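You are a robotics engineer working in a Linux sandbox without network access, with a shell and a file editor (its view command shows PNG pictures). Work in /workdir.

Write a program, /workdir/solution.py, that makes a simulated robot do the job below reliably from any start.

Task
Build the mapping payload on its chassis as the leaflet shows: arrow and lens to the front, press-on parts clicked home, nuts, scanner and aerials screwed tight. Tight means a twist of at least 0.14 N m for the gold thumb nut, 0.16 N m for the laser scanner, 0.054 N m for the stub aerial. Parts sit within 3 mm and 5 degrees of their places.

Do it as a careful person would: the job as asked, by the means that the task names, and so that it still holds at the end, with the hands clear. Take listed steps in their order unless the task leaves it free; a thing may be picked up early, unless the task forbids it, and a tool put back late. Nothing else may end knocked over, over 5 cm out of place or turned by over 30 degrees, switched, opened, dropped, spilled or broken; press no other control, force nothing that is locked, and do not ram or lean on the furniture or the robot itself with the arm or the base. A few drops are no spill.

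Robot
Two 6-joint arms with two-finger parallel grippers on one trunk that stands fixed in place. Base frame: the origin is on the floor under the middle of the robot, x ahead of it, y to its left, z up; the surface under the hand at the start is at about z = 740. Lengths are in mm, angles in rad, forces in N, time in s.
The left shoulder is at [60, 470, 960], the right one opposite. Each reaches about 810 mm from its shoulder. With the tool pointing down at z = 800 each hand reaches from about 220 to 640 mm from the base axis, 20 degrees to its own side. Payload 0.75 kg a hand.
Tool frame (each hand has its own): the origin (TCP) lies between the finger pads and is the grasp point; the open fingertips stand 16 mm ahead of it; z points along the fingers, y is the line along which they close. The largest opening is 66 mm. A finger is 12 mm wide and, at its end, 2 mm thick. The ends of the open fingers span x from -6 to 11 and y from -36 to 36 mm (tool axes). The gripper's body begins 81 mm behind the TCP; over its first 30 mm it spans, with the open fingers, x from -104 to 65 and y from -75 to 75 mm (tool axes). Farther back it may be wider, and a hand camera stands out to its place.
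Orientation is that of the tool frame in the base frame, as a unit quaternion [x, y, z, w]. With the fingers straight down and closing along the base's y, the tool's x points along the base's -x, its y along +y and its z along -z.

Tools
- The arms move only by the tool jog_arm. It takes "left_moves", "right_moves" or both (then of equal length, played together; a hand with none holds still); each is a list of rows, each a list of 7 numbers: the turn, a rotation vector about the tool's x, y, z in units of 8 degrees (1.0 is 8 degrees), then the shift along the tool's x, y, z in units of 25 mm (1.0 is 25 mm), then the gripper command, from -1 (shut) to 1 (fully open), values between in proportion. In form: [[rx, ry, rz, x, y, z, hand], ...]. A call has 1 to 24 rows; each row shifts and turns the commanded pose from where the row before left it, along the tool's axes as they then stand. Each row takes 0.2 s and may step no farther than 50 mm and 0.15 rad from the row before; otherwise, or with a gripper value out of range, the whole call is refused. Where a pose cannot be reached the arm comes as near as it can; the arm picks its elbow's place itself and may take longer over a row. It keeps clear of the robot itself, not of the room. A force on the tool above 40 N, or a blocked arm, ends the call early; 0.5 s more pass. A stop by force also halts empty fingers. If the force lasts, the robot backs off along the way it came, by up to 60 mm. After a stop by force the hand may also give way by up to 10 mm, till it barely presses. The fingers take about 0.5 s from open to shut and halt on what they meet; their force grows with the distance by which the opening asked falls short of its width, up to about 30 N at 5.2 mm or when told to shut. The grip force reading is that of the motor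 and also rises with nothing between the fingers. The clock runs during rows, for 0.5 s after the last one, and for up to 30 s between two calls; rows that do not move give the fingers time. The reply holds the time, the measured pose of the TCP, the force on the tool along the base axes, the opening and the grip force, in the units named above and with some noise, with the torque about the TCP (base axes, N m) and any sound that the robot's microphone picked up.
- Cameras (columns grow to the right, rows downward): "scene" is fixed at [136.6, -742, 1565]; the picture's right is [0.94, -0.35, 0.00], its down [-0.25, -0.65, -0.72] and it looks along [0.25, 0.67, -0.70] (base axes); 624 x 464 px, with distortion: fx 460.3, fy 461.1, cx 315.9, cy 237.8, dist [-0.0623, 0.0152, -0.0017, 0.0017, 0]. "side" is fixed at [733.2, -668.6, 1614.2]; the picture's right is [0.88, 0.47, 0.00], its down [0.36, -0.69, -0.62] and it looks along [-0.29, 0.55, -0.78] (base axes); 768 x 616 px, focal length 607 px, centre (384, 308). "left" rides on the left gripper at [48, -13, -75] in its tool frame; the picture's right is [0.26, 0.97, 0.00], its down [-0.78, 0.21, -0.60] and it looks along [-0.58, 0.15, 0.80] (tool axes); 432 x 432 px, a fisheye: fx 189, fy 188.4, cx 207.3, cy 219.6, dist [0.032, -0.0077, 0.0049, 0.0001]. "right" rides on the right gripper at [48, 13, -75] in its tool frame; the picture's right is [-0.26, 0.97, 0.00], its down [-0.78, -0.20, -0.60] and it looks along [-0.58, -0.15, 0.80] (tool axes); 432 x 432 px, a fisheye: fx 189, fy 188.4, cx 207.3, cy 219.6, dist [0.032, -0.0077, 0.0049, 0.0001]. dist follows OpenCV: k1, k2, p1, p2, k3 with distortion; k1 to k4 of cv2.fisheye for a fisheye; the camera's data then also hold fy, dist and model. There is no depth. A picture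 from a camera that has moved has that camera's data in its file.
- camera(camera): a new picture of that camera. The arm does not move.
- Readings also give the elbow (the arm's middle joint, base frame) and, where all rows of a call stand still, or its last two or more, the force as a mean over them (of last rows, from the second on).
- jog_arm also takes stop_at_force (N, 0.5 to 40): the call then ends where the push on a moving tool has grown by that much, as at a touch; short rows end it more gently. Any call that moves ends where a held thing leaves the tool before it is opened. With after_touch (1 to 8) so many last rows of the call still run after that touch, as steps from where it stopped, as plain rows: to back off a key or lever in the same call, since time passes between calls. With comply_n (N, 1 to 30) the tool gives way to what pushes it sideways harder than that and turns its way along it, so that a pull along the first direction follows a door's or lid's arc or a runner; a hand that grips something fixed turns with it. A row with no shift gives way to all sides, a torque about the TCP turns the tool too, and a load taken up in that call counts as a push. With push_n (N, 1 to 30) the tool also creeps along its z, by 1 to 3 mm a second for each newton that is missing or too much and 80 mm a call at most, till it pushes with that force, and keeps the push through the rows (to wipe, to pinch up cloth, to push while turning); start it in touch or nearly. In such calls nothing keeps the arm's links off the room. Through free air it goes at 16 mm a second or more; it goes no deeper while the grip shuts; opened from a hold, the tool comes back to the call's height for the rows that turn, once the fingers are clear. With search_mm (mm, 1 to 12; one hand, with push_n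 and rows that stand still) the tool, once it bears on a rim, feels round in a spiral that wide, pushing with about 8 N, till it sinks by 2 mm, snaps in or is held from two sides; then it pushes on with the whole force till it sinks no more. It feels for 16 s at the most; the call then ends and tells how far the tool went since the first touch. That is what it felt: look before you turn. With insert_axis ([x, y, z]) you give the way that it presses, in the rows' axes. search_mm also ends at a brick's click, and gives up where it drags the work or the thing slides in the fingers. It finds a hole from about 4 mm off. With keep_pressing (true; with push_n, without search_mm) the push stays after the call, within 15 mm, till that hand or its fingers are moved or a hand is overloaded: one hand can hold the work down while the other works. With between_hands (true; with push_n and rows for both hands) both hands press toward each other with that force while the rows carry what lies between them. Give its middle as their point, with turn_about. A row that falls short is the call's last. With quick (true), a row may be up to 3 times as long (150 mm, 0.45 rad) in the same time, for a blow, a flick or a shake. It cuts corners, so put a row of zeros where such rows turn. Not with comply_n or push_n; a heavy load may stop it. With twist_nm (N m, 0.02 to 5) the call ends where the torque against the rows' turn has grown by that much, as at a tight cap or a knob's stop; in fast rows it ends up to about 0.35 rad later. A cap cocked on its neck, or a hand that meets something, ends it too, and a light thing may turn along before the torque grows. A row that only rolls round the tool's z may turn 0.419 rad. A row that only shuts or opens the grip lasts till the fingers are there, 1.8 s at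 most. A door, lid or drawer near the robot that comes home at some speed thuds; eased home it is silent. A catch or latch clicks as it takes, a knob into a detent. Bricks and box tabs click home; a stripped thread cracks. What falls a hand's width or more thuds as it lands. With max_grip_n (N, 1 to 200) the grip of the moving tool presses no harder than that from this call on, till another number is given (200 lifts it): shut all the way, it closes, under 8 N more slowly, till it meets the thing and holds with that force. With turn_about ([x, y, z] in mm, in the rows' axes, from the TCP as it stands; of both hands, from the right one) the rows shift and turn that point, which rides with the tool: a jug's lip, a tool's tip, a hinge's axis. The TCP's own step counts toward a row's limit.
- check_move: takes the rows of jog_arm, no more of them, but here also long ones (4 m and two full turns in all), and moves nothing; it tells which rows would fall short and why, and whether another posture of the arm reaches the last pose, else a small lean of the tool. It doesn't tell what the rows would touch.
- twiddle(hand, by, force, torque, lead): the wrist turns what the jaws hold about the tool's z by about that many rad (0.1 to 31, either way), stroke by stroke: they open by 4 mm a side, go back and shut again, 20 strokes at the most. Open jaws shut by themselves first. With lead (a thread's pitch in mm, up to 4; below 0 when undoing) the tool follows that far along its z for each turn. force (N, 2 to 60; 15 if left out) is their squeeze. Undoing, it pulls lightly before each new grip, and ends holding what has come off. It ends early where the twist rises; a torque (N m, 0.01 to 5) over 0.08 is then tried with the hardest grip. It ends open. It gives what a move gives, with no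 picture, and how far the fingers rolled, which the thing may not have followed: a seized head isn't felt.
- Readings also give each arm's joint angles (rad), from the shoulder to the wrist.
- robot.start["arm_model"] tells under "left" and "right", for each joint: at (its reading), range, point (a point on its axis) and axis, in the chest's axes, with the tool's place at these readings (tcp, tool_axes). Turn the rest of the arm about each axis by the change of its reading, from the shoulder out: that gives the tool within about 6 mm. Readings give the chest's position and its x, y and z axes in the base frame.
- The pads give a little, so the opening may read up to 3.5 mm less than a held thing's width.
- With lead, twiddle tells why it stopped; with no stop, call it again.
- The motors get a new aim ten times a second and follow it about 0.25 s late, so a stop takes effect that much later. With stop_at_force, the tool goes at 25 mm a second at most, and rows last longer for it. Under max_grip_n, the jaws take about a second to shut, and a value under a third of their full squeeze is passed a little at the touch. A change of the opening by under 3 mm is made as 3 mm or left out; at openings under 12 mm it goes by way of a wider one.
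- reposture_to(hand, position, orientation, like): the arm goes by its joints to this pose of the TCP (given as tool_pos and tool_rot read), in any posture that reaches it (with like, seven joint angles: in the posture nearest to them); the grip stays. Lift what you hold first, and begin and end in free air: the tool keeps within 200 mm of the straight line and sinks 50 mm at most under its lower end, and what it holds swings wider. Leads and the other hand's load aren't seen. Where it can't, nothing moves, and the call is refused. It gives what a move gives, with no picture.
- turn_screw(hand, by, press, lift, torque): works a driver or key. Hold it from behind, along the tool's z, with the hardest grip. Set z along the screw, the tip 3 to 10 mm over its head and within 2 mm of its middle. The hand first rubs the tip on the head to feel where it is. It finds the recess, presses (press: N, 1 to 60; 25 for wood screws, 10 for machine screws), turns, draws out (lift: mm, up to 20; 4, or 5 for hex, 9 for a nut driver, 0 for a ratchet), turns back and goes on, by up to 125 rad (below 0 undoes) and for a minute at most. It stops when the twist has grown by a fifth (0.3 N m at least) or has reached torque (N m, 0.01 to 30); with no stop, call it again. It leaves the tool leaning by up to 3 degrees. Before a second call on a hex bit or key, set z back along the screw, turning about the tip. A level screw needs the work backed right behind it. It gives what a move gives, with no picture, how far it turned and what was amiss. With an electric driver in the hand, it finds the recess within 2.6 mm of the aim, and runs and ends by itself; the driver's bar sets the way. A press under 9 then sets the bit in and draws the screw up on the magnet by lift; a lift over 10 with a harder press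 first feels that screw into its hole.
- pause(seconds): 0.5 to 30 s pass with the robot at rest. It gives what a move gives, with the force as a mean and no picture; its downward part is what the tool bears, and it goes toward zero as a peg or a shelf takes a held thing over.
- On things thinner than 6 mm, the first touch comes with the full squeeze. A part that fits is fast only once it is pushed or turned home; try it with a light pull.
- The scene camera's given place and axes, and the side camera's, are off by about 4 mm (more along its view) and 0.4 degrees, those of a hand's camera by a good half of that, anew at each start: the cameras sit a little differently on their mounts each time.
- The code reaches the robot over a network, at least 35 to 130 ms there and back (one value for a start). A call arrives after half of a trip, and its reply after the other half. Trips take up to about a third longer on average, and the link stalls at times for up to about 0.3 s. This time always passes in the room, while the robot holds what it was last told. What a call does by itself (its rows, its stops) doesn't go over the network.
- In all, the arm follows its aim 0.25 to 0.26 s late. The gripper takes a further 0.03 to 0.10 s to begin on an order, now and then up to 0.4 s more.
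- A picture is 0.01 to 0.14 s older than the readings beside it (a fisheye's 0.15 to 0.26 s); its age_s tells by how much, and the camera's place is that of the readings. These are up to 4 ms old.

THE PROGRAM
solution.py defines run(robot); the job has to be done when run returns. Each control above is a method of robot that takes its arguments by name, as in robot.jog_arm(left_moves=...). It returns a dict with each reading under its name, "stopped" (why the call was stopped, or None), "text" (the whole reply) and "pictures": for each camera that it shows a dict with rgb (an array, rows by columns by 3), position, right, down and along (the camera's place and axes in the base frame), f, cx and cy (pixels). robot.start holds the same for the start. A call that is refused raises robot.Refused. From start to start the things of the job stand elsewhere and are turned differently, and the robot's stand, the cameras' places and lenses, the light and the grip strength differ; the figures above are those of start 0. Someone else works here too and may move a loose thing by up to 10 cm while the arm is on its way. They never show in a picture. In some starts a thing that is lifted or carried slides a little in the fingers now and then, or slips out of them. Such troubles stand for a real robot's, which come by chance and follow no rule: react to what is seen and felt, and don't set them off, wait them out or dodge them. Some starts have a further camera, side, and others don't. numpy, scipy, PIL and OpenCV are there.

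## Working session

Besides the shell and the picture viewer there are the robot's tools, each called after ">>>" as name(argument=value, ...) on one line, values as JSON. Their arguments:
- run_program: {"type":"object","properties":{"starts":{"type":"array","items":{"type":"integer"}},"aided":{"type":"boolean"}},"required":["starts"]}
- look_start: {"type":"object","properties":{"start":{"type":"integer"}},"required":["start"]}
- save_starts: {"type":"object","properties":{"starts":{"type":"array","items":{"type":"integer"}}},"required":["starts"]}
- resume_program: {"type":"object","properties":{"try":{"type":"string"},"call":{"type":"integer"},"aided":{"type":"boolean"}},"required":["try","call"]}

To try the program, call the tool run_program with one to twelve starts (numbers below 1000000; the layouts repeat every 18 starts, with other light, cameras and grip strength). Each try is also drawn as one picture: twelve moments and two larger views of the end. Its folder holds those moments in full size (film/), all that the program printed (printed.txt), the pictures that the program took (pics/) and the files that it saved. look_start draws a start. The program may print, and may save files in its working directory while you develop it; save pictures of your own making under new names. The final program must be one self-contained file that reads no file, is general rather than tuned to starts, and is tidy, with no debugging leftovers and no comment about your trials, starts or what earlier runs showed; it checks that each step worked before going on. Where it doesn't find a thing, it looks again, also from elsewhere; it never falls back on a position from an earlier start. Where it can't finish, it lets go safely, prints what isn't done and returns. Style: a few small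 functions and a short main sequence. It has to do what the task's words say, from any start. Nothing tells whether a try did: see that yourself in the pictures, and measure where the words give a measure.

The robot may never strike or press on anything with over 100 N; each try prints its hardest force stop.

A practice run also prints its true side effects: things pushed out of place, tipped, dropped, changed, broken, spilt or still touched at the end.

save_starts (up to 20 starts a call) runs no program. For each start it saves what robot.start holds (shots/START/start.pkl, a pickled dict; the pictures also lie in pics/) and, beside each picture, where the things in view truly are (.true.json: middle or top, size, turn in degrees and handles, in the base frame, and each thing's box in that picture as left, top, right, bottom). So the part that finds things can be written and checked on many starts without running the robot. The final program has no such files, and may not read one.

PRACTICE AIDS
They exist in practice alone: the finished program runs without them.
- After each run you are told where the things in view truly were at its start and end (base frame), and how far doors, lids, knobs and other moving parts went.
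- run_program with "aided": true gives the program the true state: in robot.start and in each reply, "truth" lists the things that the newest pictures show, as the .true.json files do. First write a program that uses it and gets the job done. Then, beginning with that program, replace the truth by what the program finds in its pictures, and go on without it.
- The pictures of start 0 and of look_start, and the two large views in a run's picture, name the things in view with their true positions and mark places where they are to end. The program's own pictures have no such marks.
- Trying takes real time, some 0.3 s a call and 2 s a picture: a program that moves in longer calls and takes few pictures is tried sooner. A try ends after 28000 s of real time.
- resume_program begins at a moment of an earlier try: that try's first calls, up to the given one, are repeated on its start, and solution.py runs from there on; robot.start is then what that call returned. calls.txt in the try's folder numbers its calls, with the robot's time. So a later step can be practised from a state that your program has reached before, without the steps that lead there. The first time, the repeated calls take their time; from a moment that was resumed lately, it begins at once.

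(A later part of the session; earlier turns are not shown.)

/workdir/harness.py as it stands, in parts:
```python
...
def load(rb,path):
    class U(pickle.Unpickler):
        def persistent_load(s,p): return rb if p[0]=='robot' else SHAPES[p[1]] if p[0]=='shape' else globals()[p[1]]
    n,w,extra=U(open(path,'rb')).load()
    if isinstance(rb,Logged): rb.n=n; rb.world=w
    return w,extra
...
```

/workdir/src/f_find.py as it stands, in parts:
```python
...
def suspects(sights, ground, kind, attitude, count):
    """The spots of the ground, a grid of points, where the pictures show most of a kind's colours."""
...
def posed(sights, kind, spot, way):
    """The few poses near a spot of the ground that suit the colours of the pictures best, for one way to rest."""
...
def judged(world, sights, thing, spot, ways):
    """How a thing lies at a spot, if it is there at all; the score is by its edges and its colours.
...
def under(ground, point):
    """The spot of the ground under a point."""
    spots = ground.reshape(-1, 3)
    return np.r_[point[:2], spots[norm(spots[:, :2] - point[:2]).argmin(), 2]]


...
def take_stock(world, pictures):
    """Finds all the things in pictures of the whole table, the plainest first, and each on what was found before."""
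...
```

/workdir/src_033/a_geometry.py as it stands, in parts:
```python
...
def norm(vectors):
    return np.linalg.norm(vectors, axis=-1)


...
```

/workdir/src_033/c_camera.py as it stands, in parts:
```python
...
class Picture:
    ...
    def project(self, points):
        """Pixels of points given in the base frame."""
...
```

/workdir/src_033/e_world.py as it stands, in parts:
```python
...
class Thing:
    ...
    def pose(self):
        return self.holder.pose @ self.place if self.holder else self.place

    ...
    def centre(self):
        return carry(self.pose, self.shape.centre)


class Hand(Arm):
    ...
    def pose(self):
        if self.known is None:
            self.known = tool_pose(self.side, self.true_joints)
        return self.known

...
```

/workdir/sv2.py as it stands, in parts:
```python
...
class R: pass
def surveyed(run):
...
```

```bash
cd /workdir && cat src/f_find.py
```

```text
# ----------------------------------------------------------------------------
# Finding things: a shape is drawn in many poses and compared with the picture
# ----------------------------------------------------------------------------

Find = collections.namedtuple("Find", "score pose")
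SURE = 0.38
FIXTURES = {"rack": shift(17.3, -274.6), "cradle": shift(97.8, 284.3)}
STOCK = [["leaflet", "bridge", "deck", "scanner"],
         ["board", "heat sink", "fan", "drive", "motion sensor", "camera"] + ["aerial"] * 2 + ["damper"] * 4 + ["nut"] * 2 + ["marker"] * 2]


def density(colours, paints, shade):
    """The odds of colours (points by anything by 3) for lit paints as against any colour, allowing for shade and gleam."""
    tone = paints[:, :3]
    scatter = (shade ** 2 * tone[:, :, None] * tone[:, None] + (70 * paints[:, 3, None, None]) ** 2
               + (3.5 + 0.025 * norm(tone))[:, None, None] ** 2 * np.eye(3))
    root = np.linalg.cholesky(np.linalg.inv(scatter))
    misses = (colours - tone[:, None]).astype(np.float32) @ root.astype(np.float32)
    gleam = (150 * paints[:, 3:, None] * root.sum(1, keepdims=True)).astype(np.float32)
    plain, gleaming = ((1 + (each ** 2).sum(-1) / 6) ** -4.5 for each in (misses, misses - gleam))
    return np.linalg.det(root)[:, None].astype(np.float32) * (2.4e5 * plain + 0.6e5 * gleaming)


def evidence(own, explained):
    """What a colour tells for a new thing, from its odds for that thing and for what is known."""
    return np.log((0.75 * own + 0.25 + 0.01 * explained) / (1 + 0.1 * explained))


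class Sight:
    """A picture, with the odds for each pixel that it shows what is known to be there."""

    def __init__(self, picture, scene):
        self.picture = picture
        self.pixels, self.rays = picture.grid(3)
        _, thing, _, _, paint = cast(scene[-2:] + [STAND], picture.pose[:3, 3], self.rays)
        hidden = (thing >= 0) | (paint[:, 3] >= 1) | ~picture.shows(self.pixels, 6).ravel()
        table = density(picture.even.reshape(1, -1, 3), np.array([[*(0.95 * np.array(TABLE[:3])), 0.08]]), 0.2)
        self.layers = np.dstack([table.reshape(picture.rgb.shape[:2]), ~self.enlarged(hidden)]).astype(np.float32)
        self.explain(scene[:-2])

    def enlarged(self, mask):
        mask = mask.reshape(self.pixels.shape[:2]).astype(np.uint8)
        return cv2.dilate(cv2.resize(mask, self.picture.rgb.shape[1::-1], interpolation=cv2.INTER_NEAREST), np.ones((5, 5))) > 0

    def explain(self, scene, hiding=False):
        """Allows for the colours of further things, and for what they may be hiding."""
        _, thing, _, _, paint = cast(scene, self.picture.pose[:3, 3], self.rays)
        for each in np.unique(paint[thing >= 0], axis=0):
            mask = self.enlarged((thing >= 0) & (paint == each).all(1))
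            odds = density(self.picture.even[mask][None], each[None] * [0.9, 0.9, 0.9, 1], 0.3)[0]
            self.layers[mask, 0] = np.maximum(self.layers[mask, 0], 6 * odds + (3000 if tuple(each) == PRINT else 10))
        if hiding:
            self.layers[self.enlarged(thing >= 0), 1] = 0

    def read(self, points):
        """At each point: the colour, the odds that it is explained, and whether it is open to view."""
        pixels = self.picture.project(points)
        explained, open_to_view = np.moveaxis(self.picture.colours(pixels, self.layers), -1, 0)
        return self.picture.colours(pixels, self.picture.even), explained, open_to_view

    def worth(self, points):
        """How well points can be seen: the more the nearer and the steeper."""
        sight = self.picture.pose[:3, 3] - points
        return self.read(points)[2] * (300 * sight[..., 2] / (sight ** 2).sum(-1)) ** 2

    def match(self, shape, pose, offsets, cells=22):
        """The best of some shifts of a pose; the score is the evidence for the thing, summed over its face in mm2."""
        eye = self.picture.pose[:3, 3]
        ahead = unit(carry(pose, shape.centre) - eye)
        across = unit(np.cross(ahead, pose[:3, np.argmax(shape.high - shape.low)] + 0.01))
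        axes = np.array([across, np.cross(ahead, across)])
        corners = carry(pose, shape.points) - eye
        seen = corners @ axes.T / (corners @ ahead)[:, None]
        step = np.sqrt(np.ptp(seen, axis=0).prod()) / cells
        grid = np.stack(np.meshgrid(*(np.arange(a - 2 * step, b + 2.5 * step, step) for a, b in zip(seen.min(0), seen.max(0)))), -1)
        rays = unit(ahead + grid.reshape(-1, 2) @ axes)
        depth, thing, _, normal, paint = cast([(shape, pose)], eye, rays)
        hit = thing == 0
        if not hit.any():
            return Find(-np.inf, pose)
        rim = ~hit & (cv2.dilate(hit.reshape(grid.shape[:2]).astype(np.uint8), np.ones((5, 5))).ravel() > 0)
        points = eye + np.vstack([rays[hit] * depth[hit, None], rays[rim] * depth[hit].mean()])
        colours, explained, open_to_view = self.read(points[:, None] + offsets)
        count = hit.sum()
        own = density(colours[:count], np.c_[lit(paint, normal), paint[:, 3]][hit], 0.27)
        votes = np.vstack([evidence(own, explained[:count]), np.log((1 + explained[count:]) / (6 + explained[count:]))])
        scores = (votes * open_to_view).sum(0) * (step * depth[hit].mean()) ** 2
        return Find(scores.max(), shift(*offsets[scores.argmax()]) @ pose)


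def lattice(reach, count):
    """Level shifts on a square grid."""
    ticks = np.linspace(-reach, reach, count)
    return np.array(list(itertools.product(ticks, ticks, [0])))


@functools.lru_cache(None)
def attitudes(kind):
    """The ways in which a kind can rest on a level spot, the usual one first."""
    shape = SHAPES[kind]
    hull = ConvexHull(shape.points)
    middle = np.average(shape.centres, 0, [ConvexHull(solid.points).volume for solid in shape.solids])
    heights = -(hull.equations[:, :3] @ middle + hull.equations[:, 3])
    found = [LYING.get(kind, np.eye(4))]
    for down in [-UP, *np.eye(3), *-np.eye(3)]:
        near = hull.equations[:, :3] @ down > 0.85
        normal = hull.equations[near, :3][np.argmin(heights[near] - 0.3 * hull.equations[near, :3] @ down)] if near.any() else -found[0][2, :3]
        period = SYMMETRY.get(kind, 360)
        if all(abs(normal[2] + other[2, 2]) > 0.3 or (period and abs(normal[2]) < 0.95 and abs(wrapped(heading(normal) - heading(-other[2]), period)) > 20)
               for other in found):
            pose = np.eye(4)
            pose[:3, :3] = Rotation.align_vectors([-UP], [normal])[0].as_matrix()
            found.append(shift(z=-carry(pose, shape.points)[:, 2].min()) @ pose)
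    return [shift(*-carry(pose, shape.centre)[:2]) @ pose for pose in found]


def from_above(scene, spots):
    """The top of a scene over some spots: its height and its paint."""
    eye = np.array([400, 0, 1e5])
    depth, thing, _, _, paint = cast(scene, eye, unit(np.c_[spots[:, :2], np.full(len(spots), TABLE_Z)] - eye))
    return np.where(thing >= 0, eye[2] - np.sqrt(np.where(thing >= 0, depth, 1e5) ** 2 - norm(spots[:, :2] - eye[:2]) ** 2), TABLE_Z), paint


def suspects(sights, ground, kind, attitude, count):
    """The spots of the ground, a grid of points, where the pictures show most of a kind's colours."""
    shape = SHAPES[kind]
    step = shape.radius / 12
    tops, paints = from_above([(shape, shift(400, 0, TABLE_Z) @ attitude)], lattice(shape.radius, 25) + [400, 0, 0])
    own = tops > TABLE_Z
    paints, shares = np.unique(paints[own], axis=0, return_counts=True)
    points = ground + (np.median(tops[own]) - TABLE_Z) * UP
    total, weight = np.full(ground.shape[:2], -0.1), np.full(ground.shape[:2], 0.1)
    for sight in sights:
        colours, explained, _ = sight.read(points)
        odd, worth = explained < 300, sight.worth(points)
        odds = np.zeros(odd.shape)
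        odds[odd] = shares @ density(np.tile(colours[odd], (len(paints), 1, 1)), paints, 0.27) / shares.sum()
        total += worth * evidence(odds + 0.7, explained).clip(-1)
        weight += worth
    size = np.sqrt(own.sum()) * step / 4
    scores = cv2.GaussianBlur(total / weight, (0, 0), 0.3 * size)
    peaks = (scores == cv2.dilate(scores, np.ones((int(size) + 3,) * 2))) & (scores > -0.5)
    return ground[peaks][np.argsort(-scores[peaks])[:count]]


def best_sights(sights, point, radius):
    around = (point + lattice(0.6 * radius, 3))[None]
    return sorted(sights, key=lambda sight: -sight.worth(around).mean() ** 0.5 * sight.read(around)[2].mean() ** 3)[:3]


def posed(sights, kind, spot, way):
    """The few poses near a spot of the ground that suit the colours of the pictures best, for one way to rest."""
    shape = SHAPES[kind]
    sights = best_sights(sights, spot + 10 * UP, shape.radius)
    reach, finds = 5 + 0.3 * shape.radius, []
    period = (SYMMETRY.get(kind, 360) or 1) if abs(way[2, 2]) > 0.95 else 360
    yaws = range(-20, 21, 5) if kind == "leaflet" else range(0, period, 15)
    for find in best([sights[0].match(shape, shift(*spot) @ turn("z", yaw) @ way, lattice(reach, 7), 11) for yaw in yaws], 4):
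        score, pose = sights[0].match(shape, find.pose, lattice(reach / 4, 5))
        finds.append(Find(np.mean([score] + [sight.match(shape, pose, lattice(3, 3)).score for sight in sights[1:]]), pose))
    return best(finds, 4)


def best(finds, count=1):
    return sorted(finds, key=lambda find: -find.score)[:count]


def fitted(world, sights, thing, pose, learn=True):
    """Fits a thing that was found at a pose to the edges in the best pictures of it; tells how well it fits."""
    propped = thing.kind == "deck" or carry(pose, thing.shape.points)[:, 2].min() > TABLE_Z + 1
    world.reset(thing, pose, spread(5, 4, 5, 7) if propped else spread(4, 0.5, 0.7, 8))
    qualities = []
    for sight in best_sights(sights, thing.centre, thing.shape.radius):
        with world.recalled(sight.picture):
            qualities.append(world.fit(sight.picture, thing, learn=learn))
    thing.lost = not learn
    return (max(qualities) + np.mean(qualities)) / 2


def judged(world, sights, thing, spot, ways):
    """How a thing lies at a spot, if it is there at all; the score is by its edges and its colours.

    The first way to rest and the usual one are likelier than the others."""
    area, finds = thing.shape.radius ** 2, []
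    for way in ways:
        rare = max(way[2, :3] @ likely[2, :3] for likely in (ways[0], attitudes(thing.kind)[0])) < 0.8
        finds += [Find(0.1 * score / area - 0.08 * rare, pose) for score, pose in posed(sights, thing.kind, spot, way)[:2 if len(ways) > 1 else 3]]
    return best([Find(max(score, -0.15) + fitted(world, sights, thing, pose, False), pose) for score, pose in best(finds, 3 + len(ways))])[0]


def candidates(world, sights, ground, thing, ways, count):
    """The likeliest poses of a thing anywhere on the ground, no two of them in one place."""
    shape, chosen = thing.shape, []
    rough = [posed(sights, thing.kind, spot, ways[0])[0] for spot in suspects(sights, ground, thing.kind, ways[0], count + 8)]
    spots = [under(ground, carry(find.pose, shape.centre)) for find in best(rough, count + 3)]
    for find in best([judged(world, sights, thing, spot, ways) for spot in spots], len(spots)):
        if find.score > SURE and all(norm(carry(find.pose, shape.centre) - carry(other.pose, shape.centre)) > 14 for other in chosen):
            chosen.append(find)
    return chosen


def grid_of(low, high):
    return np.stack(np.meshgrid(*(np.arange(a, b, 4.0) for a, b in zip(low, high)), [TABLE_Z], indexing="ij"), -1)[:, :, 0]


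def table_edges(sights):
    """The corners of the green table top, as far as it is within reach."""
    spots = grid_of((170, -760), (860, 760))
    green, seen = np.zeros(spots.shape[:2]), np.zeros(spots.shape[:2])
    for sight in sights:
        worth = sight.worth(spots)
        green += worth * sight.picture.colours(sight.picture.project(spots), sight.picture.table)
        seen += worth
    xs, ys = spots[green.sum(1) > 0.3 * seen.sum(1), 0, 0], spots[0, green.sum(0) > 0.45 * seen.sum(0), 1]
    return (xs.min() + 4, ys.min() + 28), (xs.max(), ys.max() - 28)


def ground_of(world, near=(0, 0), reach=np.inf):
    """A grid over the table and over what stands on it."""
    spots = grid_of(*np.clip([np.subtract(near[:2], reach), np.add(near[:2], reach)], *world.table))
    tops, _ = from_above([(thing.shape, thing.pose) for thing in world.known if not thing.holder], spots.reshape(-1, 3))
    spots[..., 2] = cv2.medianBlur(tops.reshape(spots.shape[:2]).astype(np.float32), 3)
    return spots


def under(ground, point):
    """The spot of the ground under a point."""
    spots = ground.reshape(-1, 3)
    return np.r_[point[:2], spots[norm(spots[:, :2] - point[:2]).argmin(), 2]]


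def sights_of(world, pictures):
    sights = []
    for picture in pictures:
        with world.recalled(picture):
            sights.append(Sight(picture, world.scene(picture.hand)))
    return sights


def usual_ways(kind):
    """How a kind rests at the start; the long deck may lie propped on something."""
    props = [shift(z=6), shift(z=12), shift(z=10) @ turn("y", 19), shift(z=10) @ turn("y", -19)] * (kind == "deck")
    return attitudes(kind)[:1] + props


def take_stock(world, pictures):
    """Finds all the things in pictures of the whole table, the plainest first, and each on what was found before."""
    for kind, place in FIXTURES.items():
        world.attach(world.add(kind), world.chassis, place, spread(1, 0.2, 0.1, 0.3))
    sights = sights_of(world, pictures)
    world.table = table_edges(sights)
    for kinds in STOCK:
        ground = ground_of(world)
        for kind, count in collections.Counter(kinds).items():
            things = [world.add(kind) for _ in range(count)]
            for thing, find in zip(things, candidates(world, sights, ground, things[0], usual_ways(kind), count)):
                note(world, "found", kind, find.score, find.pose[:3, 3])
                fitted(world, sights, thing, find.pose)
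                for sight in sights:
                    sight.explain([(thing.shape, thing.pose)], hiding=kind == "deck")
```

View /workdir/v/s3.png

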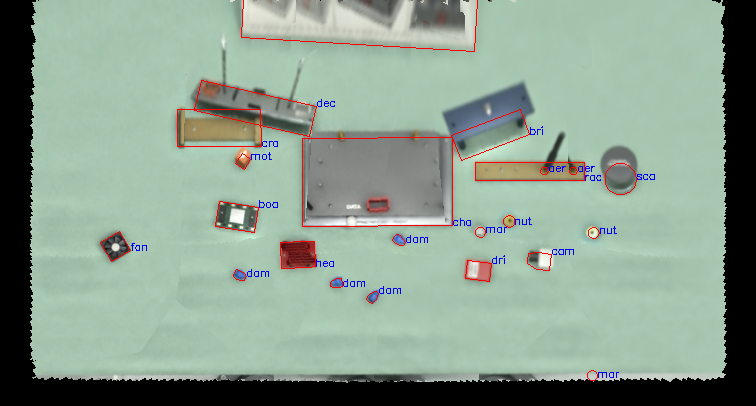

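```bash
cd /workdir && cat src/b_parts.py | sed -n 1,157p; ls runs/033_start3 runs/033_start3/pics | head -40
```

```text
# ----------------------------------------------------------------------------
# The things of the job. A part's frame lies in the middle of its underside and
# is square to the chassis once the part is built in; the front is -x.
# ----------------------------------------------------------------------------

TABLE, ANYTHING = (150, 185, 160, 0.2), (120, 120, 120, 1.0)
GREY, STEEL, BLACK, HOLE = (112, 115, 110, 0.35), (150, 152, 150, 0.6), (42, 45, 42, 0.4), (25, 25, 22, 0.5)
WHITE, GOLD, YELLOW, BEIGE = (215, 222, 210, 0.2), (150, 132, 62, 0.6), (190, 165, 80, 0.3), (200, 200, 165, 0.25)
RED, WINE, ORANGE, WOOD = (170, 62, 58, 0.4), (100, 22, 20, 0.4), (200, 132, 90, 0.35), (132, 114, 69, 0.25)
PEARL, PRINT = (188, 192, 182, 0.25), (205, 208, 196, 0.7)
BLUE, NAVY, LAMINATE, SLATE = (52, 88, 165, 0.25), (55, 68, 80, 0.3), (48, 72, 55, 0.4), (80, 84, 81, 0.35)

PLATE_Z = 26.0
DAMPER_PINS = [(x, y) for y in (96, -96) for x in (19, -19)]
POSTS = [(-56, 112, 36), (-56, -112, 64)]
AERIAL_STUDS = [(58, 62), (58, -62)]
DECK_STUDS = (56, -56)


def pocket(x, y, size, lengths, z, wall, paint):
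    """Four walls round an opening of the given size."""
    sides = [box((size[0] / 2, size[0] / 2 + wall), lengths[1], z, paint).at(turn("z", a)) for a in (0, 180)]
    ends = [box(lengths[0], (size[1] / 2, size[1] / 2 + wall), z, paint).at(turn("z", a)) for a in (0, 180)]
    return [solid.at(shift(x, y)) for solid in sides + ends]


def chassis_shape():
    fittings = (
        [rod(4.4, (0, 5.8), STEEL, x, y, 10) for x, y in DAMPER_PINS]
        + [rod(d, z, GOLD, x, y, 12) for x, y in AERIAL_STUDS for d, z in ((11.7, (0, 3.7)), (6, (3.7, 11)))]
        + [rod(7.5, (0, height), BLACK, x, y, 12) for x, y, height in POSTS]
        + [rod(3, (height, height + 6), STEEL, x, y, 8) for x, y, height in POSTS]
        + pocket(-54, 0, (12.8, 34.8), (12.8, 34.8), (0, 11.7), 3.1, RED)
        + [box((-68, 69), 243.4, (-3.5, 0), GREY)])
    return Shape([solid.at(shift(z=PLATE_Z)) for solid in fittings], box((-80, 79), 269.4, (0, 8), STEEL))


def deck_shape():
    return Shape(
        box(58, 212, (0, 3), STEEL), [rod(4.6, (3, 61.6), STEEL, 0, y, 10) for y in DECK_STUDS],
        pocket(0, 0, (46, 71.2), (31.8, 21), (3, 7.6), 2.8, BLACK), mark(oblong((14, 19), 50), 3, YELLOW),
        pocket(0, 79, (23, 20.8), (17.9, 16.5), (3, 7.5), 2.5, ORANGE),
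        pocket(0, -78, (25, 23), (19.8, 17.9), (3, 7.5), 2.5, WHITE),
        [mark(ring(3.9, 12, x, y), 3, ANYTHING) for x, y in DAMPER_PINS])


def board_shape():
    return Shape(
        box(45, 70, (0, 6.4), LAMINATE), box(23.8, 23.8, (6.4, 9.3), WHITE),
        [box(28, (y - 5, y + 5), (6.4, 9.3), BLACK) for y in (26, -26)], [rod(3.1, (9.3, 16), STEEL, 0, y, 8) for y in (26, -26)],
        [mark(oblong((x - 2, x + 2), (y - 3, y + 3)), 7.7, BEIGE) for x in (18, -18) for y in (-30, -10, 10, 30)])


def sink_shape():
    tabs = [box((20.4, 22.8), (y - 3, y + 3), (2.4, 17.3), WINE).at(turn("z", a)) for y in (15, -15) for a in (0, 90, 180, 270)]
    return Shape(box(45.6, 62, (0, 2.4), WINE), box(39.3, 39.5, (2.4, 13.3), WINE), tabs,
                 [mark(ring(2.2, 10, 0, y), 2.4, ANYTHING) for y in (26, -26)])


def camera_shape():
    forward = shift(-12, 0, 18) @ turn("y", -90)
    return Shape(box(23.6, 21, (0, 29.6), WHITE), [rod(d, z, BLACK).at(forward) for d, z in ((17, (0, 9)), (18.3, (9, 16.1)))])


def sensor_shape():
    arrow = [mark([(-8.4, 0), (0.2, 6), (0.2, -6)], 19.5, WHITE), mark(oblong((0.2, 7.4), 4.4), 19.5, WHITE)]
    return Shape(box(21.5, 19.6, (0, 19.5), ORANGE), arrow)


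def bridge_shape():
    return Shape(box(47.8, 132, (42.2, 45.5), NAVY), rod(9.4, (45.5, 53), STEEL),
                 [rod(14.3, (0, 42.2), NAVY, 0, y) for y in DECK_STUDS], [mark(ring(2.9, 10, 0, y), 45.5, HOLE) for y in DECK_STUDS])


def leaflet_shape():
    lean = turn("y", 29)
    shape = Shape(box((0, 3), 420, (2, 312), PRINT).at(lean), box((0, 190), 420, (0, 2), PRINT))
    shape.skin = np.vstack([shape.skin, carry(lean, list(itertools.product([0], range(-210, 211, 14), range(0, 312, 14))))])
    return shape


SHAPES = {
    "leaflet": leaflet_shape(), "rack": Shape(box(32, 195, (0, 8), WOOD)),
    "cradle": Shape(box(42, 130, (0, 4), WOOD), [box(66, (y - 5, y + 5), (0, 12), WOOD) for y in (70, -70)]),
    "chassis": chassis_shape(), "deck": deck_shape(), "board": board_shape(), "heat sink": sink_shape(),
    "camera": camera_shape(), "motion sensor": sensor_shape(), "bridge": bridge_shape(),
    "damper": Shape(rod(13.4, (0, 3.2), BLUE), ball(16, 8, BLUE), rod(13.4, (12.7, 16), BLUE), rod(6.5, (16, 21.2), BLUE, count=12),
                    mark(ring(2.5, 10), 0, HOLE).at(turn("x", 180))),
    "fan": Shape(box(39.6, 39.6, (0, 9.8), BLACK), mark(ring(6.8, 16), 10.3, WHITE)),
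    "nut": Shape(rod(20, (3.1, 12.3), GOLD, count=24), rod(11, (0, 3.1), GOLD), mark(ring(2.6, 10), 12.3, HOLE)),
    "scanner": Shape(rod(56, (0, 18.3), STEEL, count=36), rod(51.4, (18.3, 41.4), HOLE, count=36),
                     lathe([(27.4, 41.4), (27.4, 48.1), (24.9, 51)], SLATE, count=36)),
    "marker": Shape(ball(18, 12, PEARL), rod(9, (0, 4.5), BLACK)),
    "drive": Shape(box(11, 33.6, (0, 43.7), RED), mark(oblong((21.3, 36.7), 27.5), 5.5, WHITE).at(turn("y", -90))),
    "aerial": Shape(rod(13.5, (0, 9.2), GOLD, count=12), lathe([(6.65, 9.2), (6.65, 38.6), (5.2, 41)], BLACK, count=12),
                    lathe([(5.2, 41), (4.15, 75.4), (2.6, 77)], BLACK, count=12)),
}


@functools.lru_cache(None)
def squashed_damper(gap):
    return Shape([solid.at(np.diag([1, min((gap + 1.3) / 16, 1), 1, 1])) for solid in SHAPES["damper"].solids])


# The turn about z after which a part looks the same again; 0 for round ones.
SYMMETRY = {"damper": 0, "nut": 0, "scanner": 0, "marker": 0, "aerial": 0, "fan": 90, "board": 180, "heat sink": 180, "bridge": 180,
            "rack": 180, "cradle": 180}

# Parts that come lying on their side: their pose over a spot of the table.
LYING = {
    "damper": shift(-8, 0, 8) @ turn("y", 90),
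    "camera": shift(0, -15, 11) @ turn("x", -90),
    "drive": shift(-22, 0, 6) @ turn("y", 90),
}

# The robot's own stand, which hides the near edge of the table.
STAND = Shape(box((-200, 186), 1400, (700, 836), ANYTHING)), np.eye(4)

# The hand, in its tool frame.
TIP, PAD = np.array([4.0, 0.0, 16.0]), np.array([4.0, 0.0, 11.0])
MOUNT = {side: shift(47.65, 12.6 * sign, -74.65) for side, sign in (("left", -1), ("right", 1))}
MOUNT["left"][:3, :3] = Rotation.from_matrix([[0.2562, -0.7755, -0.577], [0.9666, 0.2055, 0.153], [0, -0.597, 0.8023]]).as_matrix()
MOUNT["right"][:3, :3] = MOUNT["left"][:3, :3] * [[-1, 1, 1], [1, -1, -1], [-1, 1, 1]]


def finger_piece(outline, y):
    """A piece of a finger from its outline in x and z; the finger tapers toward its tip."""
    return Solid([(x, np.sign(y) * (abs(y) + np.interp(z, (-55, -38.2, 16), face)), z) for x, z in outline
                  for face in ((6.7, 5, -0.34), (24.4, 22.4, 0.8))], BLACK)


@functools.lru_cache(None)
def fingers_shape(gap):
    """The fingers as a camera sees them."""
    knuckle = [(21.9 + 6.9 * np.cos(a), -50.3 + 6.9 * np.sin(a)) for a in np.radians(np.arange(-90, 46, 22.5))]
    outlines = [
        [(-0.4, 16), (9.2, 16), (2.2, 1.2), (-11, -38.2), (-20.6, -38.2)],
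        [(-11, -38.2), (-20.6, -38.2), (-26.9, -55.2), (-16.7, -55.2)],
        [(-0.4, 16), (9.2, 16), (20.2, -38.2), (10, -38.2), (2.2, 1.2)],
        [(20.2, -38.2), (10, -38.2), (14.2, -46.2)] + knuckle,
        oblong((-17.3, 22.1), (-79.6, -55.2))]
    return Shape([finger_piece(outline, y) for outline in outlines for y in (gap / 2 + 1e-3, -gap / 2 - 1e-3)],
                 box((-25, 17.4), 150, (-98, -76.2), BLACK))


@functools.lru_cache(None)
def hand_shape(side, gap):
    """All the room that a hand takes up."""
    outlines = [[(-1, 16), (9.5, 16), (20.5, -38.2), (-21, -38.2)], [(20.5, -38.2), (-21, -38.2), (30, -50), (-28, -55), (25, -76), (-20, -76)]]
    camera = [(20, -84), (20, -98), (38, -76), (56, -68), (68, -82), (52, -97)]
    bracket = [(-104, -95), (-112, -124), (-70, -142), (-24, -132), (-24, -83)]
    return Shape([finger_piece(outline, y) for outline in outlines for y in (gap / 2 + 1e-3, -gap / 2 - 1e-3)],
                 box((-24, 24), 152, (-100, -74), BLACK), rod(80, (-225, -128), BLACK, count=8),
                 Solid([(x, MOUNT[side][1, 3] + y, z) for x, z in camera for y in (-12, 12)], BLACK),
                 Solid([(x, y, z) for x, z in bracket for y in (-23, 23)], BLACK))


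runs/033_start3:
calls.txt
ck_end.pkl
ck_step0.pkl
ck_step1.pkl
ck_step10.pkl
ck_step11.pkl
ck_step12.pkl
ck_step13.pkl
ck_step14.pkl
ck_step15.pkl
ck_step16.pkl
ck_step2.pkl
ck_step3.pkl
ck_step4.pkl
ck_step5.pkl
ck_step6.pkl
ck_step7.pkl
ck_step8.pkl
ck_step9.pkl
film
film.png
log.pkl
notes.txt
pics
printed.txt
solution.py

runs/033_start3/pics:
000_left.json
000_left.png
000_right.json
000_right.png
000_scene.json
000_scene.png
000_side.json
000_side.png
006_left.json
006_left.png
009_left.json
```

```bash
cd /workdir && cat > q4.py <<'E'
from sv2 import *
import __main__
w,pics=surveyed(sys.argv[1]); P=np.array(eval(sys.argv[2]),float)
ims=[]
for p in pics:
    u=p.project(P[None])[0]
    if 20<u[0]<412 and 20<u[1]<412:
        im=cv2.getRectSubPix(np.uint8(p.rgb),(70,70),tuple(map(float,u))); im=cv2.resize(im,None,fx=3.5,fy=3.5,interpolation=cv2.INTER_CUBIC); cv2.putText(im,str(p.shot),(2,14),0,.5,(255,0,0)); ims.append(im[...,::-1])
while len(ims)%5: ims.append(ims[0]*0)
cv2.imwrite('v/m.png',np.vstack([np.hstack(ims[i:i+5]) for i in range(0,len(ims),5)]))
E
python3 q4.py 033_start3 "[477,45,752]"; cp v/m.png v/m1.png; python3 q4.py 033_start3 "[203,-387,752]"; grep -n found runs/033_start3/notes.txt | tail -5
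```

```text
16:64 120s found damper 0.92 [337.44  15.48 748.  ]
17:64 120s found nut 0.96 [ 481.9  -237.06  740.  ]
18:64 120s found nut 0.64 [ 460.84 -388.    740.  ]
19:64 120s found marker 0.92 [ 463.75 -184.    740.  ]
20:64 120s found marker 0.46 [ 202.64 -372.7   740.  ]
```

View /workdir/v/m1.png

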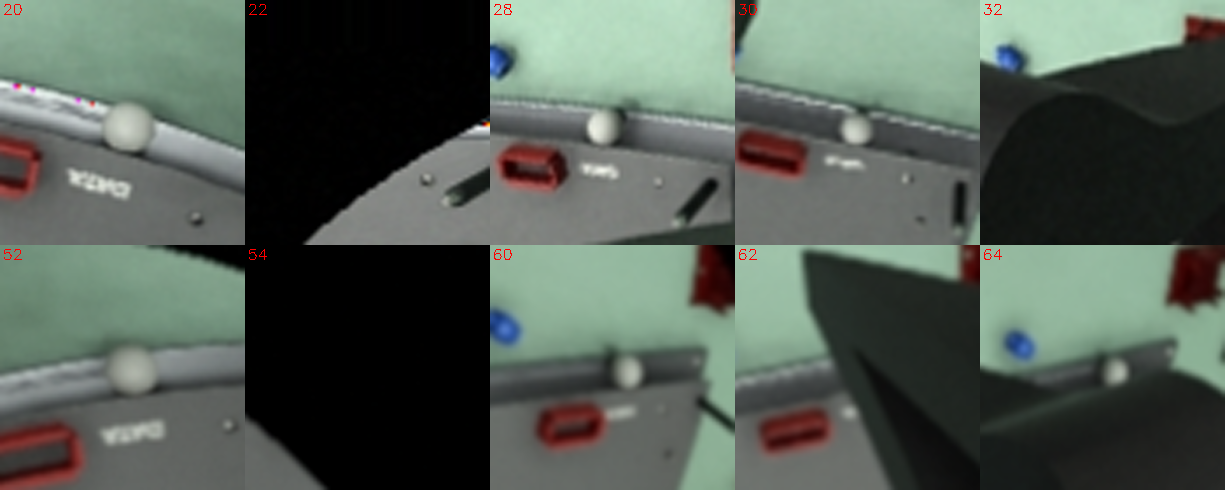

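View /workdir/v/m.png

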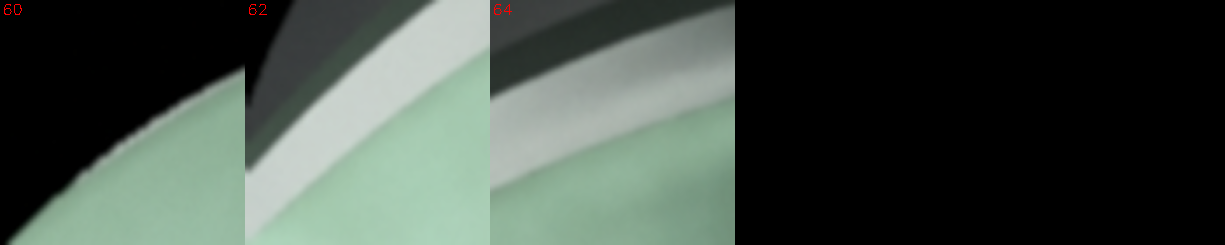

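```bash
cd /workdir && cat > q5.py <<'E'
from sv2 import *
import dev
run=sys.argv[1]; kind=sys.argv[2]; P=np.array(eval(sys.argv[3]),float)
w,pics=surveyed(run)
import sys
G=take_stock.__globals__
oc=G['candidates']
def cand(world,sights,ground,thing,ways,count):
    if thing.kind==kind:
        sp=suspects(sights,ground,thing.kind,ways[0],40); print('table',world.table)
        for s in sp[:16]:
            f=posed(sights,kind,s,ways[0])[0]; print(s,'%.0f'%f.score,f.pose[:3,3])
        print('rank',norm(sp[:,:2]-P[:2]).argmin(),norm(sp[:,:2]-P[:2]).min())
        for d in [(0,0),(3,0),(-3,0),(6,0)]:
            s=under(ground,P+[*d,0]); print('at',s,[(int(f.score),f.pose[:3,3]) for f in posed(sights,kind,s,ways[0])][:1],judged(world,sights,thing,s,ways).score)
    return oc(world,sights,ground,thing,ways,count)
G['candidates']=cand
take_stock(w,pics)
E
python3 q5.py 033_start3 marker "[477,45,752]"
```

```text
table ((np.float64(210.0), np.float64(-600.0)), (np.float64(858.0), np.float64(600.0)))
[ 462. -184.  740.] 440 [ 463.75 -184.    740.  ]
[474.    48.   747.94] 134 [474.    46.25 747.94]
[ 414. -300.  740.] -34 [ 421.36 -295.44  740.  ]
[486. 252. 740.] -16 [486.   257.61 740.  ]
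[ 210. -464.  740.] 211 [ 204.39 -467.86  740.  ]
[ 210. -488.  740.] 198 [ 203.34 -492.56  740.  ]
[ 210. -436.  740.] 230 [ 203.34 -433.19  740.  ]
[ 210. -376.  740.] 263 [ 203.34 -383.71  740.  ]
[ 210. -416.  740.] 250 [ 203.34 -409.69  740.  ]
[ 390. -176.  740.] -74 [ 393.86 -174.25  740.  ]
[634. 164. 740.] 25 [644.52 153.48 740.  ]
[638. 184. 740.] 19 [648.52 173.48 740.  ]
[666.   320.   744.24] 14 [676.52 313.69 744.24]
[474.   -44.   747.91] -65 [475.05 -42.25 747.91]
[446. 128. 740.] -84 [452.66 138.52 740.  ]
[434. 472. 740.] -120 [434. 472. 740.]
rank 1 4.242640687119285
at [477.    45.   747.95] [(132, array([474.19,  46.75, 747.95]))] 0.7565532946989153
at [480.    45.   747.95] [(132, array([474.39,  46.75, 747.95]))] 0.7627516069927115
at [474.    45.   747.94] [(131, array([474.  ,  46.75, 747.94]))] 0.7556061994481345
at [483.    45.   747.95] [(132, array([474.58,  46.75, 747.95]))] 0.7578032877093512
```

```bash
cd /workdir && cat > q6.py <<'E'
from pl import *
for f in sorted(glob.glob('v/w_*.pkl')):
    w=load(R(),f)[0]; print(f,np.int32(w.table).ravel(), 'minx',int(min(t.centre[0] for t in w.things if not t.lost)))
E
python3 q6.py; cat src/i_handle.py src/j_screw.py
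```

```text
v/w_029_start11.pkl [ 198 -600  858  472] minx 289
v/w_029_start13.pkl [ 198 -600  858  568] minx 264
v/w_029_start16.pkl [ 214 -600  858  568] minx 281
v/w_029_start2.pkl [ 198 -600  858  568] minx 227
v/w_029_start8.pkl [ 198 -568  858  600] minx 276
v/w_029_start9.pkl [ 198 -572  858  600] minx 302
v/w_032_start18.pkl [ 198 -600  858  600] minx 260
v/w_032_start19.pkl [ 198 -600  858  568] minx 296
v/w_032_start21.pkl [ 210 -600  858  600] minx 346
v/w_032_start22.pkl [ 198 -600  858  600] minx 251
v/w_032_start24.pkl [ 198 -600  858  600] minx 222
v/w_032_start25.pkl [ 198 -564  858  600] minx 264
v/w_032_start30.pkl [ 198 -600  858  600] minx 278
v/w_032_start32.pkl [ 198 -600  858  600] minx 306
v/w_032_start33.pkl [ 198 -600  858  572] minx 210
v/w_032_start35.pkl [ 214 -600  858  568] minx 307
v/w_032_start41.pkl [ 198 -600  858  568] minx 279
v/w_032_start46.pkl [ 218 -600  858  600] minx 334
# ----------------------------------------------------------------------------
# Taking parts up, setting them down and pressing them home
# ----------------------------------------------------------------------------

LOOSE_FITS = ("deck", "heat sink", "motion sensor", "bridge")
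CLICKING = ("damper", "board", "fan", "camera", "drive", "marker")


def grasp(world, thing, hold, slack=14):
    """Shuts the fingers on a part."""
    hand, drawn_in = hold.hand, 2.0 * (thing.kind == "damper")
    grip = hold.grip._replace(pose=hold.grip.pose @ shift(z=-drawn_in))
    park(world, other(world, hand))
    thing.place = thing.place @ min(variants(thing.kind), key=lambda v: norm(difference(thing.pose @ v, hold.part)[3:]))
    hand.opening = min(grip.width + slack, 66)
    clear = carry(thing.pose, thing.shape.points)[:, 2].max() - carry(thing.pose @ grip.pose, TIP)[2]
    travel(world, hand, shift(z=clear + 22) @ thing.pose @ grip.pose)
    if look(world, hand, thing)[0] < 0.3:
        raise Setback(f"the {thing.kind} is not where it was")
    glide(hand, shift(z=12) @ thing.pose @ grip.pose)
    look(world, hand, thing)
    miss = settle(hand, thing.pose @ grip.pose, TIP, (1.3, 1.0))
    quality = look(world, hand, thing)[0]
    note(world, "at", thing.kind, hand.side, "miss", miss, "q", quality)
    if norm(miss) > 4:
        raise Setback(f"the fingers do not get round the {thing.kind}")
    hand.grip(0)
    if not 0.55 * grip.width - 2 < hand.gap < grip.width + 8:
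        raise Setback(f"the fingers missed the {thing.kind}")
    centred = inverse(hand.pose) @ thing.pose
    centred[1:3, 3] -= carry(centred @ grip.pose, TIP)[1], drawn_in
    world.reset(thing, hand.pose @ centred, spread(0.3, 0.3, 1, 1), hand)
    world.loosen(thing, max(drawn_in, 0.8), 4)
    hand.load = thing


def way_out(world, thing):
    """The shortest level shift that gets a part out from under the plate of the chassis."""
    points = carry(inverse(world.chassis.pose) @ thing.pose, thing.shape.skin)
    points = points[points[:, 2] < PLATE_Z - 3, :2]
    shifts = (far * np.array(way) for far in range(0, 90, 5) for way in ((1, 0), (-1, 0), (0, 1), (0, -1)))
    return next((step for step in shifts if not (np.abs(points + step) < (74, 128)).all(1).any()), np.zeros(2))


def take(world, thing, hold):
    """Grips a part and lifts it."""
    hand, aside = hold.hand, way_out(world, thing)
    grasp(world, thing, hold)
    if aside.any():
        glide(hand, shift(*aside, 2) @ hand.pose, free=False)
    glide(hand, shift(z=30) @ hand.pose)
    quality = look(world, hand, thing)[0]
    note(world, "held", quality, difference(inverse(hold.grip.pose), thing.place) * DEG, "gap", hand.gap, "of", hold.grip.width)
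    if quality < 0.18 or norm(carry(thing.place @ hold.grip.pose, TIP) - TIP) > 5.5:
        raise Setback(f"the {thing.kind} lies askew in the fingers")


def bent(hand, point, force):
    """How far the joints give when the tool pushes straight down on a point."""
    return jacobian(hand.side, hand.true_joints, point)[2] * -force / 1000 / STIFFNESS


def bear(hand, point, force, rest=3):
    """Pushes straight down on a point, from where the joints were last led."""
    aim = hand.aimed(hand.goal, hand.way) + bent(hand, point, force)
    hand.send([(hand.aim + aim) / 2] * (rest > 0) + [aim] * max(rest, 1))


def relax(hand):
    """Takes the push off, and leaves the tool where it is."""
    hand.goal, hand.way = hand.joints.copy(), np.zeros(6)
    hand.send(np.linspace(hand.aim, hand.aimed(hand.goal, hand.way), 3)[1:])


def let_go(world, hand, slack=8):
    """Opens the fingers and lifts them off what they held."""
    relax(hand)
    if hand.load:
        world.reset(hand.load, hand.load.pose, spread(1.5, 1.5, 2, 3))
    hand.load = None
    hand.grip(hand.gap + 2 + slack)
    glide(hand, shift(z=30) @ hand.pose)


def set_down(world, thing, hold):
    """Puts the held part on the table."""
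    hand = hold.hand
    travel(world, hand, shift(z=20) @ hold.part @ inverse(thing.place))
    look(world, hand, thing)
    glide(hand, shift(z=6) @ hold.part @ inverse(thing.place))
    glide(hand, shift(z=-1) @ hold.part @ inverse(thing.place), free=False)
    bear(hand, thing.centre, 1.5)
    note(world, "set down", difference(hold.part, thing.pose) * DEG)
    where = thing.pose[:2, 3] - hold.part[:2, 3]
    let_go(world, hand, 12)
    world.reset(thing, shift(*where) @ hold.part, spread(2.5, 0.2, 0.3, 8))
    quality = look(world, hand, thing)[0]
    note(world, "lies", quality, truly(world, thing))
    if quality < 0.4:
        raise Setback(f"the {thing.kind} did not stay as it was put")


def put_aside(world, hand):
    """Puts the held part on an open spot of the table, by whatever grip it is held."""
    thing, arm = hand.load, world.hands.index(hand)
    grip = [Grip(inverse(thing.place), hand.gap, 0)]
    stations = sorted((Station(world, thing, pose, 12, grip) for pose in rests(world, thing)), key=lambda station: station.cost[arm, 0])
    station = min((station.check() for station in stations[:12]), key=lambda station: station.cost[arm, 0], default=None)
    if station and np.isfinite(station.cost[arm, 0]):
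        return set_down(world, thing, station.hold(arm, 0))
    spot = min(free_spots(world, thing)[0], key=lambda spot: abs(norm(spot - SHOULDER[hand.side][:2]) - 380))
    pose = shift(*spot, TABLE_Z) @ turn("z", heading(spot - SHOULDER[hand.side][:2])) @ DOWN @ thing.place
    bottom = min(carry(pose, thing.shape.points)[:, 2].min(), TABLE_Z - TIP[2] - 1)
    return set_down(world, thing, Hold(hand, None, shift(z=TABLE_Z - bottom) @ pose))


def bring(world, thing, goal):
    """Takes a part up by a grip that suits its seat, putting it down to grip it anew if need be."""
    for _ in range(5):
        leg = plan(world, thing, goal)
        note(world, "PLAN", thing.kind, leg.cost, leg.take.hand.side, leg.last, (leg.take.part @ leg.take.grip.pose)[:3, 2], (leg.put.part @ leg.put.grip.pose)[:3, 2], leg.put.part[:3, 3])
        if not np.isfinite(leg.cost):
            break
        take(world, thing, leg.take)
        if leg.last:
            return leg.put
        set_down(world, thing, leg.put)
    raise Setback(f"there is no way to grip the {thing.kind}")


class Fitting:
    """A held part on its way into its seat on a base. Offsets count outward from the arm, across, and up."""

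    def __init__(self, world, thing, base, seat, rim):
        self.world, self.thing, self.base, self.seat, self.hand = world, thing, base, seat, thing.holder
        self.rim, self.top = rim, rim - 0.8
        self.axes = turn("z", heading((base.pose @ seat)[:3, 3] - SHOULDER[self.hand.side]))[:3, :3]

    def tool(self, *offset):
        return shift(*self.axes @ offset) @ self.base.pose @ self.seat @ inverse(self.thing.place)

    @property
    def offset(self):
        return (self.thing.pose - self.base.pose @ self.seat)[:3, 3] @ self.axes

    @property
    def snapped(self):
        return self.world.clicks > 0

    def look(self):
        """Looks at the part and at what it goes on; tells how well the part is seen."""
        qualities = look(self.world, self.hand, *dict.fromkeys([self.world.chassis, self.base, self.thing]))
        note(self.world, "look", *qualities, self.offset, truly(self.world, self.thing))
        return qualities[-1]

    def lean_on(self, force, *offset, rest=1):
        """Leads the part to an offset while it bears down."""
        goal = self.hand.joints_for(self.tool(*offset))
        self.hand.way = np.where(np.abs(goal - self.hand.goal) > 3e-4, np.sign(goal - self.hand.goal), self.hand.way)
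        self.hand.way[1], self.hand.goal = 1, goal
        bear(self.hand, self.thing.pose[:3, 3], force, rest)

    def land(self, *spot):
        """Sets the part on the rim, anew if it comes down wide of the spot; returns the offset it was aimed at."""
        aim = np.array(spot)
        for left in (2, 1, 0):
            glide(self.hand, self.tool(aim[0] - 0.5, aim[1], self.rim + 3))
            aim[1] -= np.clip(self.offset[1] - spot[1], -1, 1) / 2
            glide(self.hand, self.tool(*aim, self.rim - 2), rest=0, free=False)
            self.lean_on(3, *aim, min(self.offset[2], self.rim - 1))
            miss = self.offset[:2] - spot
            note(self.world, "land", miss, self.offset[2] - self.rim)
            if not left or self.snapped or (miss[0] > -1.5 and (abs(miss[1]) < 1.5 or self.offset[2] < self.rim - 1.5)):
                return aim
            aim -= 0.6 * miss.clip(-3, 3)

    def sweep(self, lane, reach):
        """Sets the part on the rim short of the opening and slides it outward; tells whether it went in."""
        rim, (first, lane) = self.rim, self.land(-reach - 0.5, lane)
        track = [self.offset]
        for ahead in first + np.arange(1, 2 * reach + 4.5):
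            self.top = max(self.top, self.offset[2])
            blocked = self.offset[0] < ahead - 4.5 and self.offset[2] < rim - 0.5
            if self.snapped or blocked or self.offset[2] < min(self.top - 2.2, rim) or self.offset[0] > reach:
                break
            self.lean_on(3, ahead, lane, self.offset[2], rest=0)
            track.append(self.offset)
        note(self.world, "sweep", lane, " ".join("(%.1f %.1f %.1f)" % tuple(t) for t in track), self.snapped, blocked)
        return self.snapped or blocked or self.offset[2] < min(self.top - 2.2, rim)

    def sink(self):
        """Follows the part down as far as it goes under a light push; tells whether it is seen to be in."""
        hand = self.hand
        while self.offset[2] > 2.5 and norm(self.offset[:2]) < 6 and not self.snapped:
            height = self.offset[2]
            glide(hand, self.tool(*self.offset[:2], max(height - 8, 1)), rest=0, free=False)
            bear(hand, self.thing.pose[:3, 3], 3)
            note(self.world, "sink", self.offset, hand.force)
            if self.offset[2] > height - 1:
                break
        hand.goal = hand.joints.copy()
        self.look()
        return self.snapped or (norm(self.offset[:2]) < 4.5 and self.offset[2] < min(self.rim + 0.5, 10))

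    def jiggle(self):
        """Moves a loose-fitting part about under a light push till all its pins are in; tells whether they are."""
        for spot in [self.offset[:2], (0, 0), (1.5, 0), (0, 1.5), (-1.5, 0), (0, -1.5), (3, 0), (0, 3), (-3, 0), (0, -3), (0, 0)]:
            self.lean_on(5, *spot, max(self.offset[2] - 1.5, 0))
            note(self.world, "jiggle", self.offset, self.hand.force)
            if self.offset[2] < 1.5:
                break
        return self.offset[2] < 2.2

    def enter(self):
        """Comes near in stages, looking at the part and its base, and feels for the opening lane by lane."""
        travel(self.world, self.hand, self.tool(-6, 0, self.rim + 25))
        self.look()
        lanes = np.array([(0, 3), (1.8, 3), (-1.8, 3), (0.6, 4.5), (-0.6, 4.5), (3.4, 4), (-3.4, 4)])
        for lane, reach in lanes * (0.7 if self.thing.kind == "marker" else 1):
            glide(self.hand, self.tool(-reach - 3, lane, self.rim + 9))
            self.look()
            if self.sweep(lane, reach) and self.sink() and (self.thing.kind not in LOOSE_FITS or self.jiggle()):
                return
            glide(self.hand, self.tool(*self.offset[:2], self.rim + 12), rest=0, free=False)
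        raise Setback(f"the {self.thing.kind} does not go in")


def force_home(world, hand, point, most, clicks):
    """Pushes down on a point harder and harder, till the count of clicks is reached."""
    start = hand.pose
    for force in range(6, most + 1, 3):
        if world.clicks >= clicks or hand.stopped or norm(hand.force) > 33:
            break
        bear(hand, point, force)
        note(world, "push", force, difference(start, hand.pose)[:3], hand.force, world.clicks, (hand.stopped or "")[:60])


def pokes(thing, spot):
    """Tool poses that set the lowest corner of the shut fingertips on a spot of a part."""
    out = [Grip(shift(*spot) @ turn("z", azimuth) @ turn("y", lean) @ DOWN @ shift(*-TIP + [np.clip(lean / 3, -4.6, 4.6), 0, 0]), 0, 0)
           for azimuth in ALL_ROUND for lean in range(-60, 61, 5)]
    return clear_of(out, thing.shape.skin[thing.shape.skin[:, 2] > spot[2] + 1], 0, 2.5)


def push_on(world, thing, most, clicks):
    """Presses on the middle of a part with the shut fingertips, if they can get at it."""
    spot = (500 - thing.shape.cast(np.array([0.1, 0.1, 500]), -UP[None])[0][0]) * UP
    station = Station(world, thing, thing.pose, 0, pokes(thing, spot)).check()
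    if not np.isfinite(station.cost.min()):
        return
    hand, grip = station.hold(*lowest(station.cost))[:2]
    park(world, other(world, hand))
    hand.opening = 0
    travel(world, hand, shift(z=20) @ thing.pose @ grip.pose)
    look(world, hand, thing)
    settle(hand, shift(z=3) @ thing.pose @ grip.pose, TIP, (1.2, 2.0))
    glide(hand, shift(z=-1) @ thing.pose @ grip.pose, rest=0, free=False)
    force_home(world, hand, carry(thing.pose, spot), most, clicks)
    relax(hand)
    glide(hand, shift(z=25) @ hand.pose)
# ----------------------------------------------------------------------------
# Screwing: strokes about the upright axis of the thread, with the tool leaning as need be
# ----------------------------------------------------------------------------

Thread = collections.namedtuple("Thread", "pitch turns beyond twist squeeze")
THREADS = {"nut": Thread(0.8, 6, 0.3, 0.14, 200), "scanner": Thread(1.27, 3, 0.12, 0.16, 14), "aerial": Thread(0.7, 3, 0.3, 0.054, 200)}


def about(point, degrees):
    return shift(*point) @ turn("z", degrees) @ shift(*-point)


def swing(hand, tool, pivot, start, end, push=None):
    """Turns a tool pose about an upright axis from one angle to another."""
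    angles = start + (end - start) * eased(int(abs(end - start) / 7.4) + (4 if abs(end - start) > 15 else 2))
    path = np.array([hand.joints_for(about(pivot, angle) @ tool) for angle in angles])
    if np.abs(np.diff([hand.joints, *path], axis=0)).max() > 1:
        raise Setback(f"the {hand.side} wrist cannot turn that far")
    hand.lead(path, 0, push)


def twist(hand):
    """The torque against a clockwise turn about the upright, as the wrist feels it."""
    return hand.torque @ hand.pose[:3, 2] / hand.pose[2, 2]


def regrip(fitting, hold, angle, width, looking):
    """Opens the fingers, takes them back by an angle and shuts them on the part again."""
    world, thing, hand = fitting.world, fitting.thing, fitting.hand
    hand.anchor()
    hand.grip(width + 10)
    swing(hand, thing.pose @ hold.grip.pose, thing.pose[:3, 3], -angle, 0)
    world.doubt[thing.slot, thing.slot] += spread(0, 0.3, 0, 0)
    if looking and fitting.look() < 0.2:
        raise Setback(f"the {thing.kind} has left its thread")
    for slack in (1.5, 2.5, 2.5, 3.5):
        note(world, "regrip", carry(hand.pose, TIP) - carry(thing.pose @ hold.grip.pose, TIP))
        if norm(carry(hand.pose, TIP) - carry(thing.pose @ hold.grip.pose, TIP)) < slack:
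            break
        glide(hand, thing.pose @ hold.grip.pose)
    else:
        raise Setback(f"the fingers do not get round the {thing.kind}")
    hand.grip(0, max_grip_n=THREADS[thing.kind].squeeze)
    if abs(hand.gap - width) > 4:
        raise Setback(f"the fingers missed the {thing.kind}")


def stroke(fitting, most, easy):
    """Turns the part by up to most degrees; near the end of the thread bit by bit, feeling for the twist to rise.

    Returns the angle, and how often the twist was enough. The twists of easy running are added to easy."""
    thing, hand, thread = fitting.thing, fitting.hand, THREADS[fitting.thing.kind]
    tool, pivot, angle, firm = hand.pose, thing.pose[:3, 3], 0.0, 0
    hand.goal, push = hand.joints, bent(hand, pivot, 3 if thing.turns < 1 else 2)
    while angle < most - 4 and not (angle and hand.stopped):
        running = 360 * (thread.turns - thing.turns) - 20
        step = min(max(running, 13), most - angle)
        swing(hand, tool, pivot, -angle, -angle - step, push)
        angle, thing.turns = angle + step, thing.turns + step / 360
        note(fitting.world, "stroke", thing.turns, "twist", twist(hand), twist(hand) - np.median(easy), difference(about(pivot, -angle) @ tool, hand.pose) * DEG, hand.force, hand.gap)
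        if running > 13:
            easy.append(twist(hand))
        elif twist(hand) - np.median(easy) > 1.15 * thread.twist:
            firm, most = firm + 1, min(most, angle + 39)
    if hand.stopped and (running > 13 or norm(hand.force) > 30):
        raise Setback(f"the {hand.side} arm was held up")
    return angle, firm


def screw(fitting, hold):
    """Turns a part that stands on its thread, stroke by stroke, till it is tight and the pads slip on it."""
    world, thing, hand, thread = fitting.world, fitting.thing, fitting.hand, THREADS[fitting.thing.kind]
    world.attach(thing, fitting.base, shift(z=fitting.offset[2]) @ fitting.seat, spread(0.3, 1.0, 0.5, 0.1))
    hand.load, width, easy, firm = None, hand.gap, [0.05], 0
    for count in itertools.count():
        angle, felt = stroke(fitting, hold.stroke, easy)
        firm += felt
        if thing.turns > thread.turns + (thread.beyond if firm > 2 else 2.5):
            break
        thing.place = shift(z=-np.clip(fitting.offset[2], 0, thread.pitch * angle / 360)) @ thing.place
        regrip(fitting, hold, angle, width, count % 2 == 0)
    hand.anchor()
    hand.grip(width + 10, max_grip_n=200)
    let_go(world, hand, 0)
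    if fitting.look() < 0.2 or fitting.offset[2] > (3 if firm > 2 else 1.5):
        thing.turns = thread.turns - 1
        raise Setback(f"the {thing.kind} does not get tight")
```

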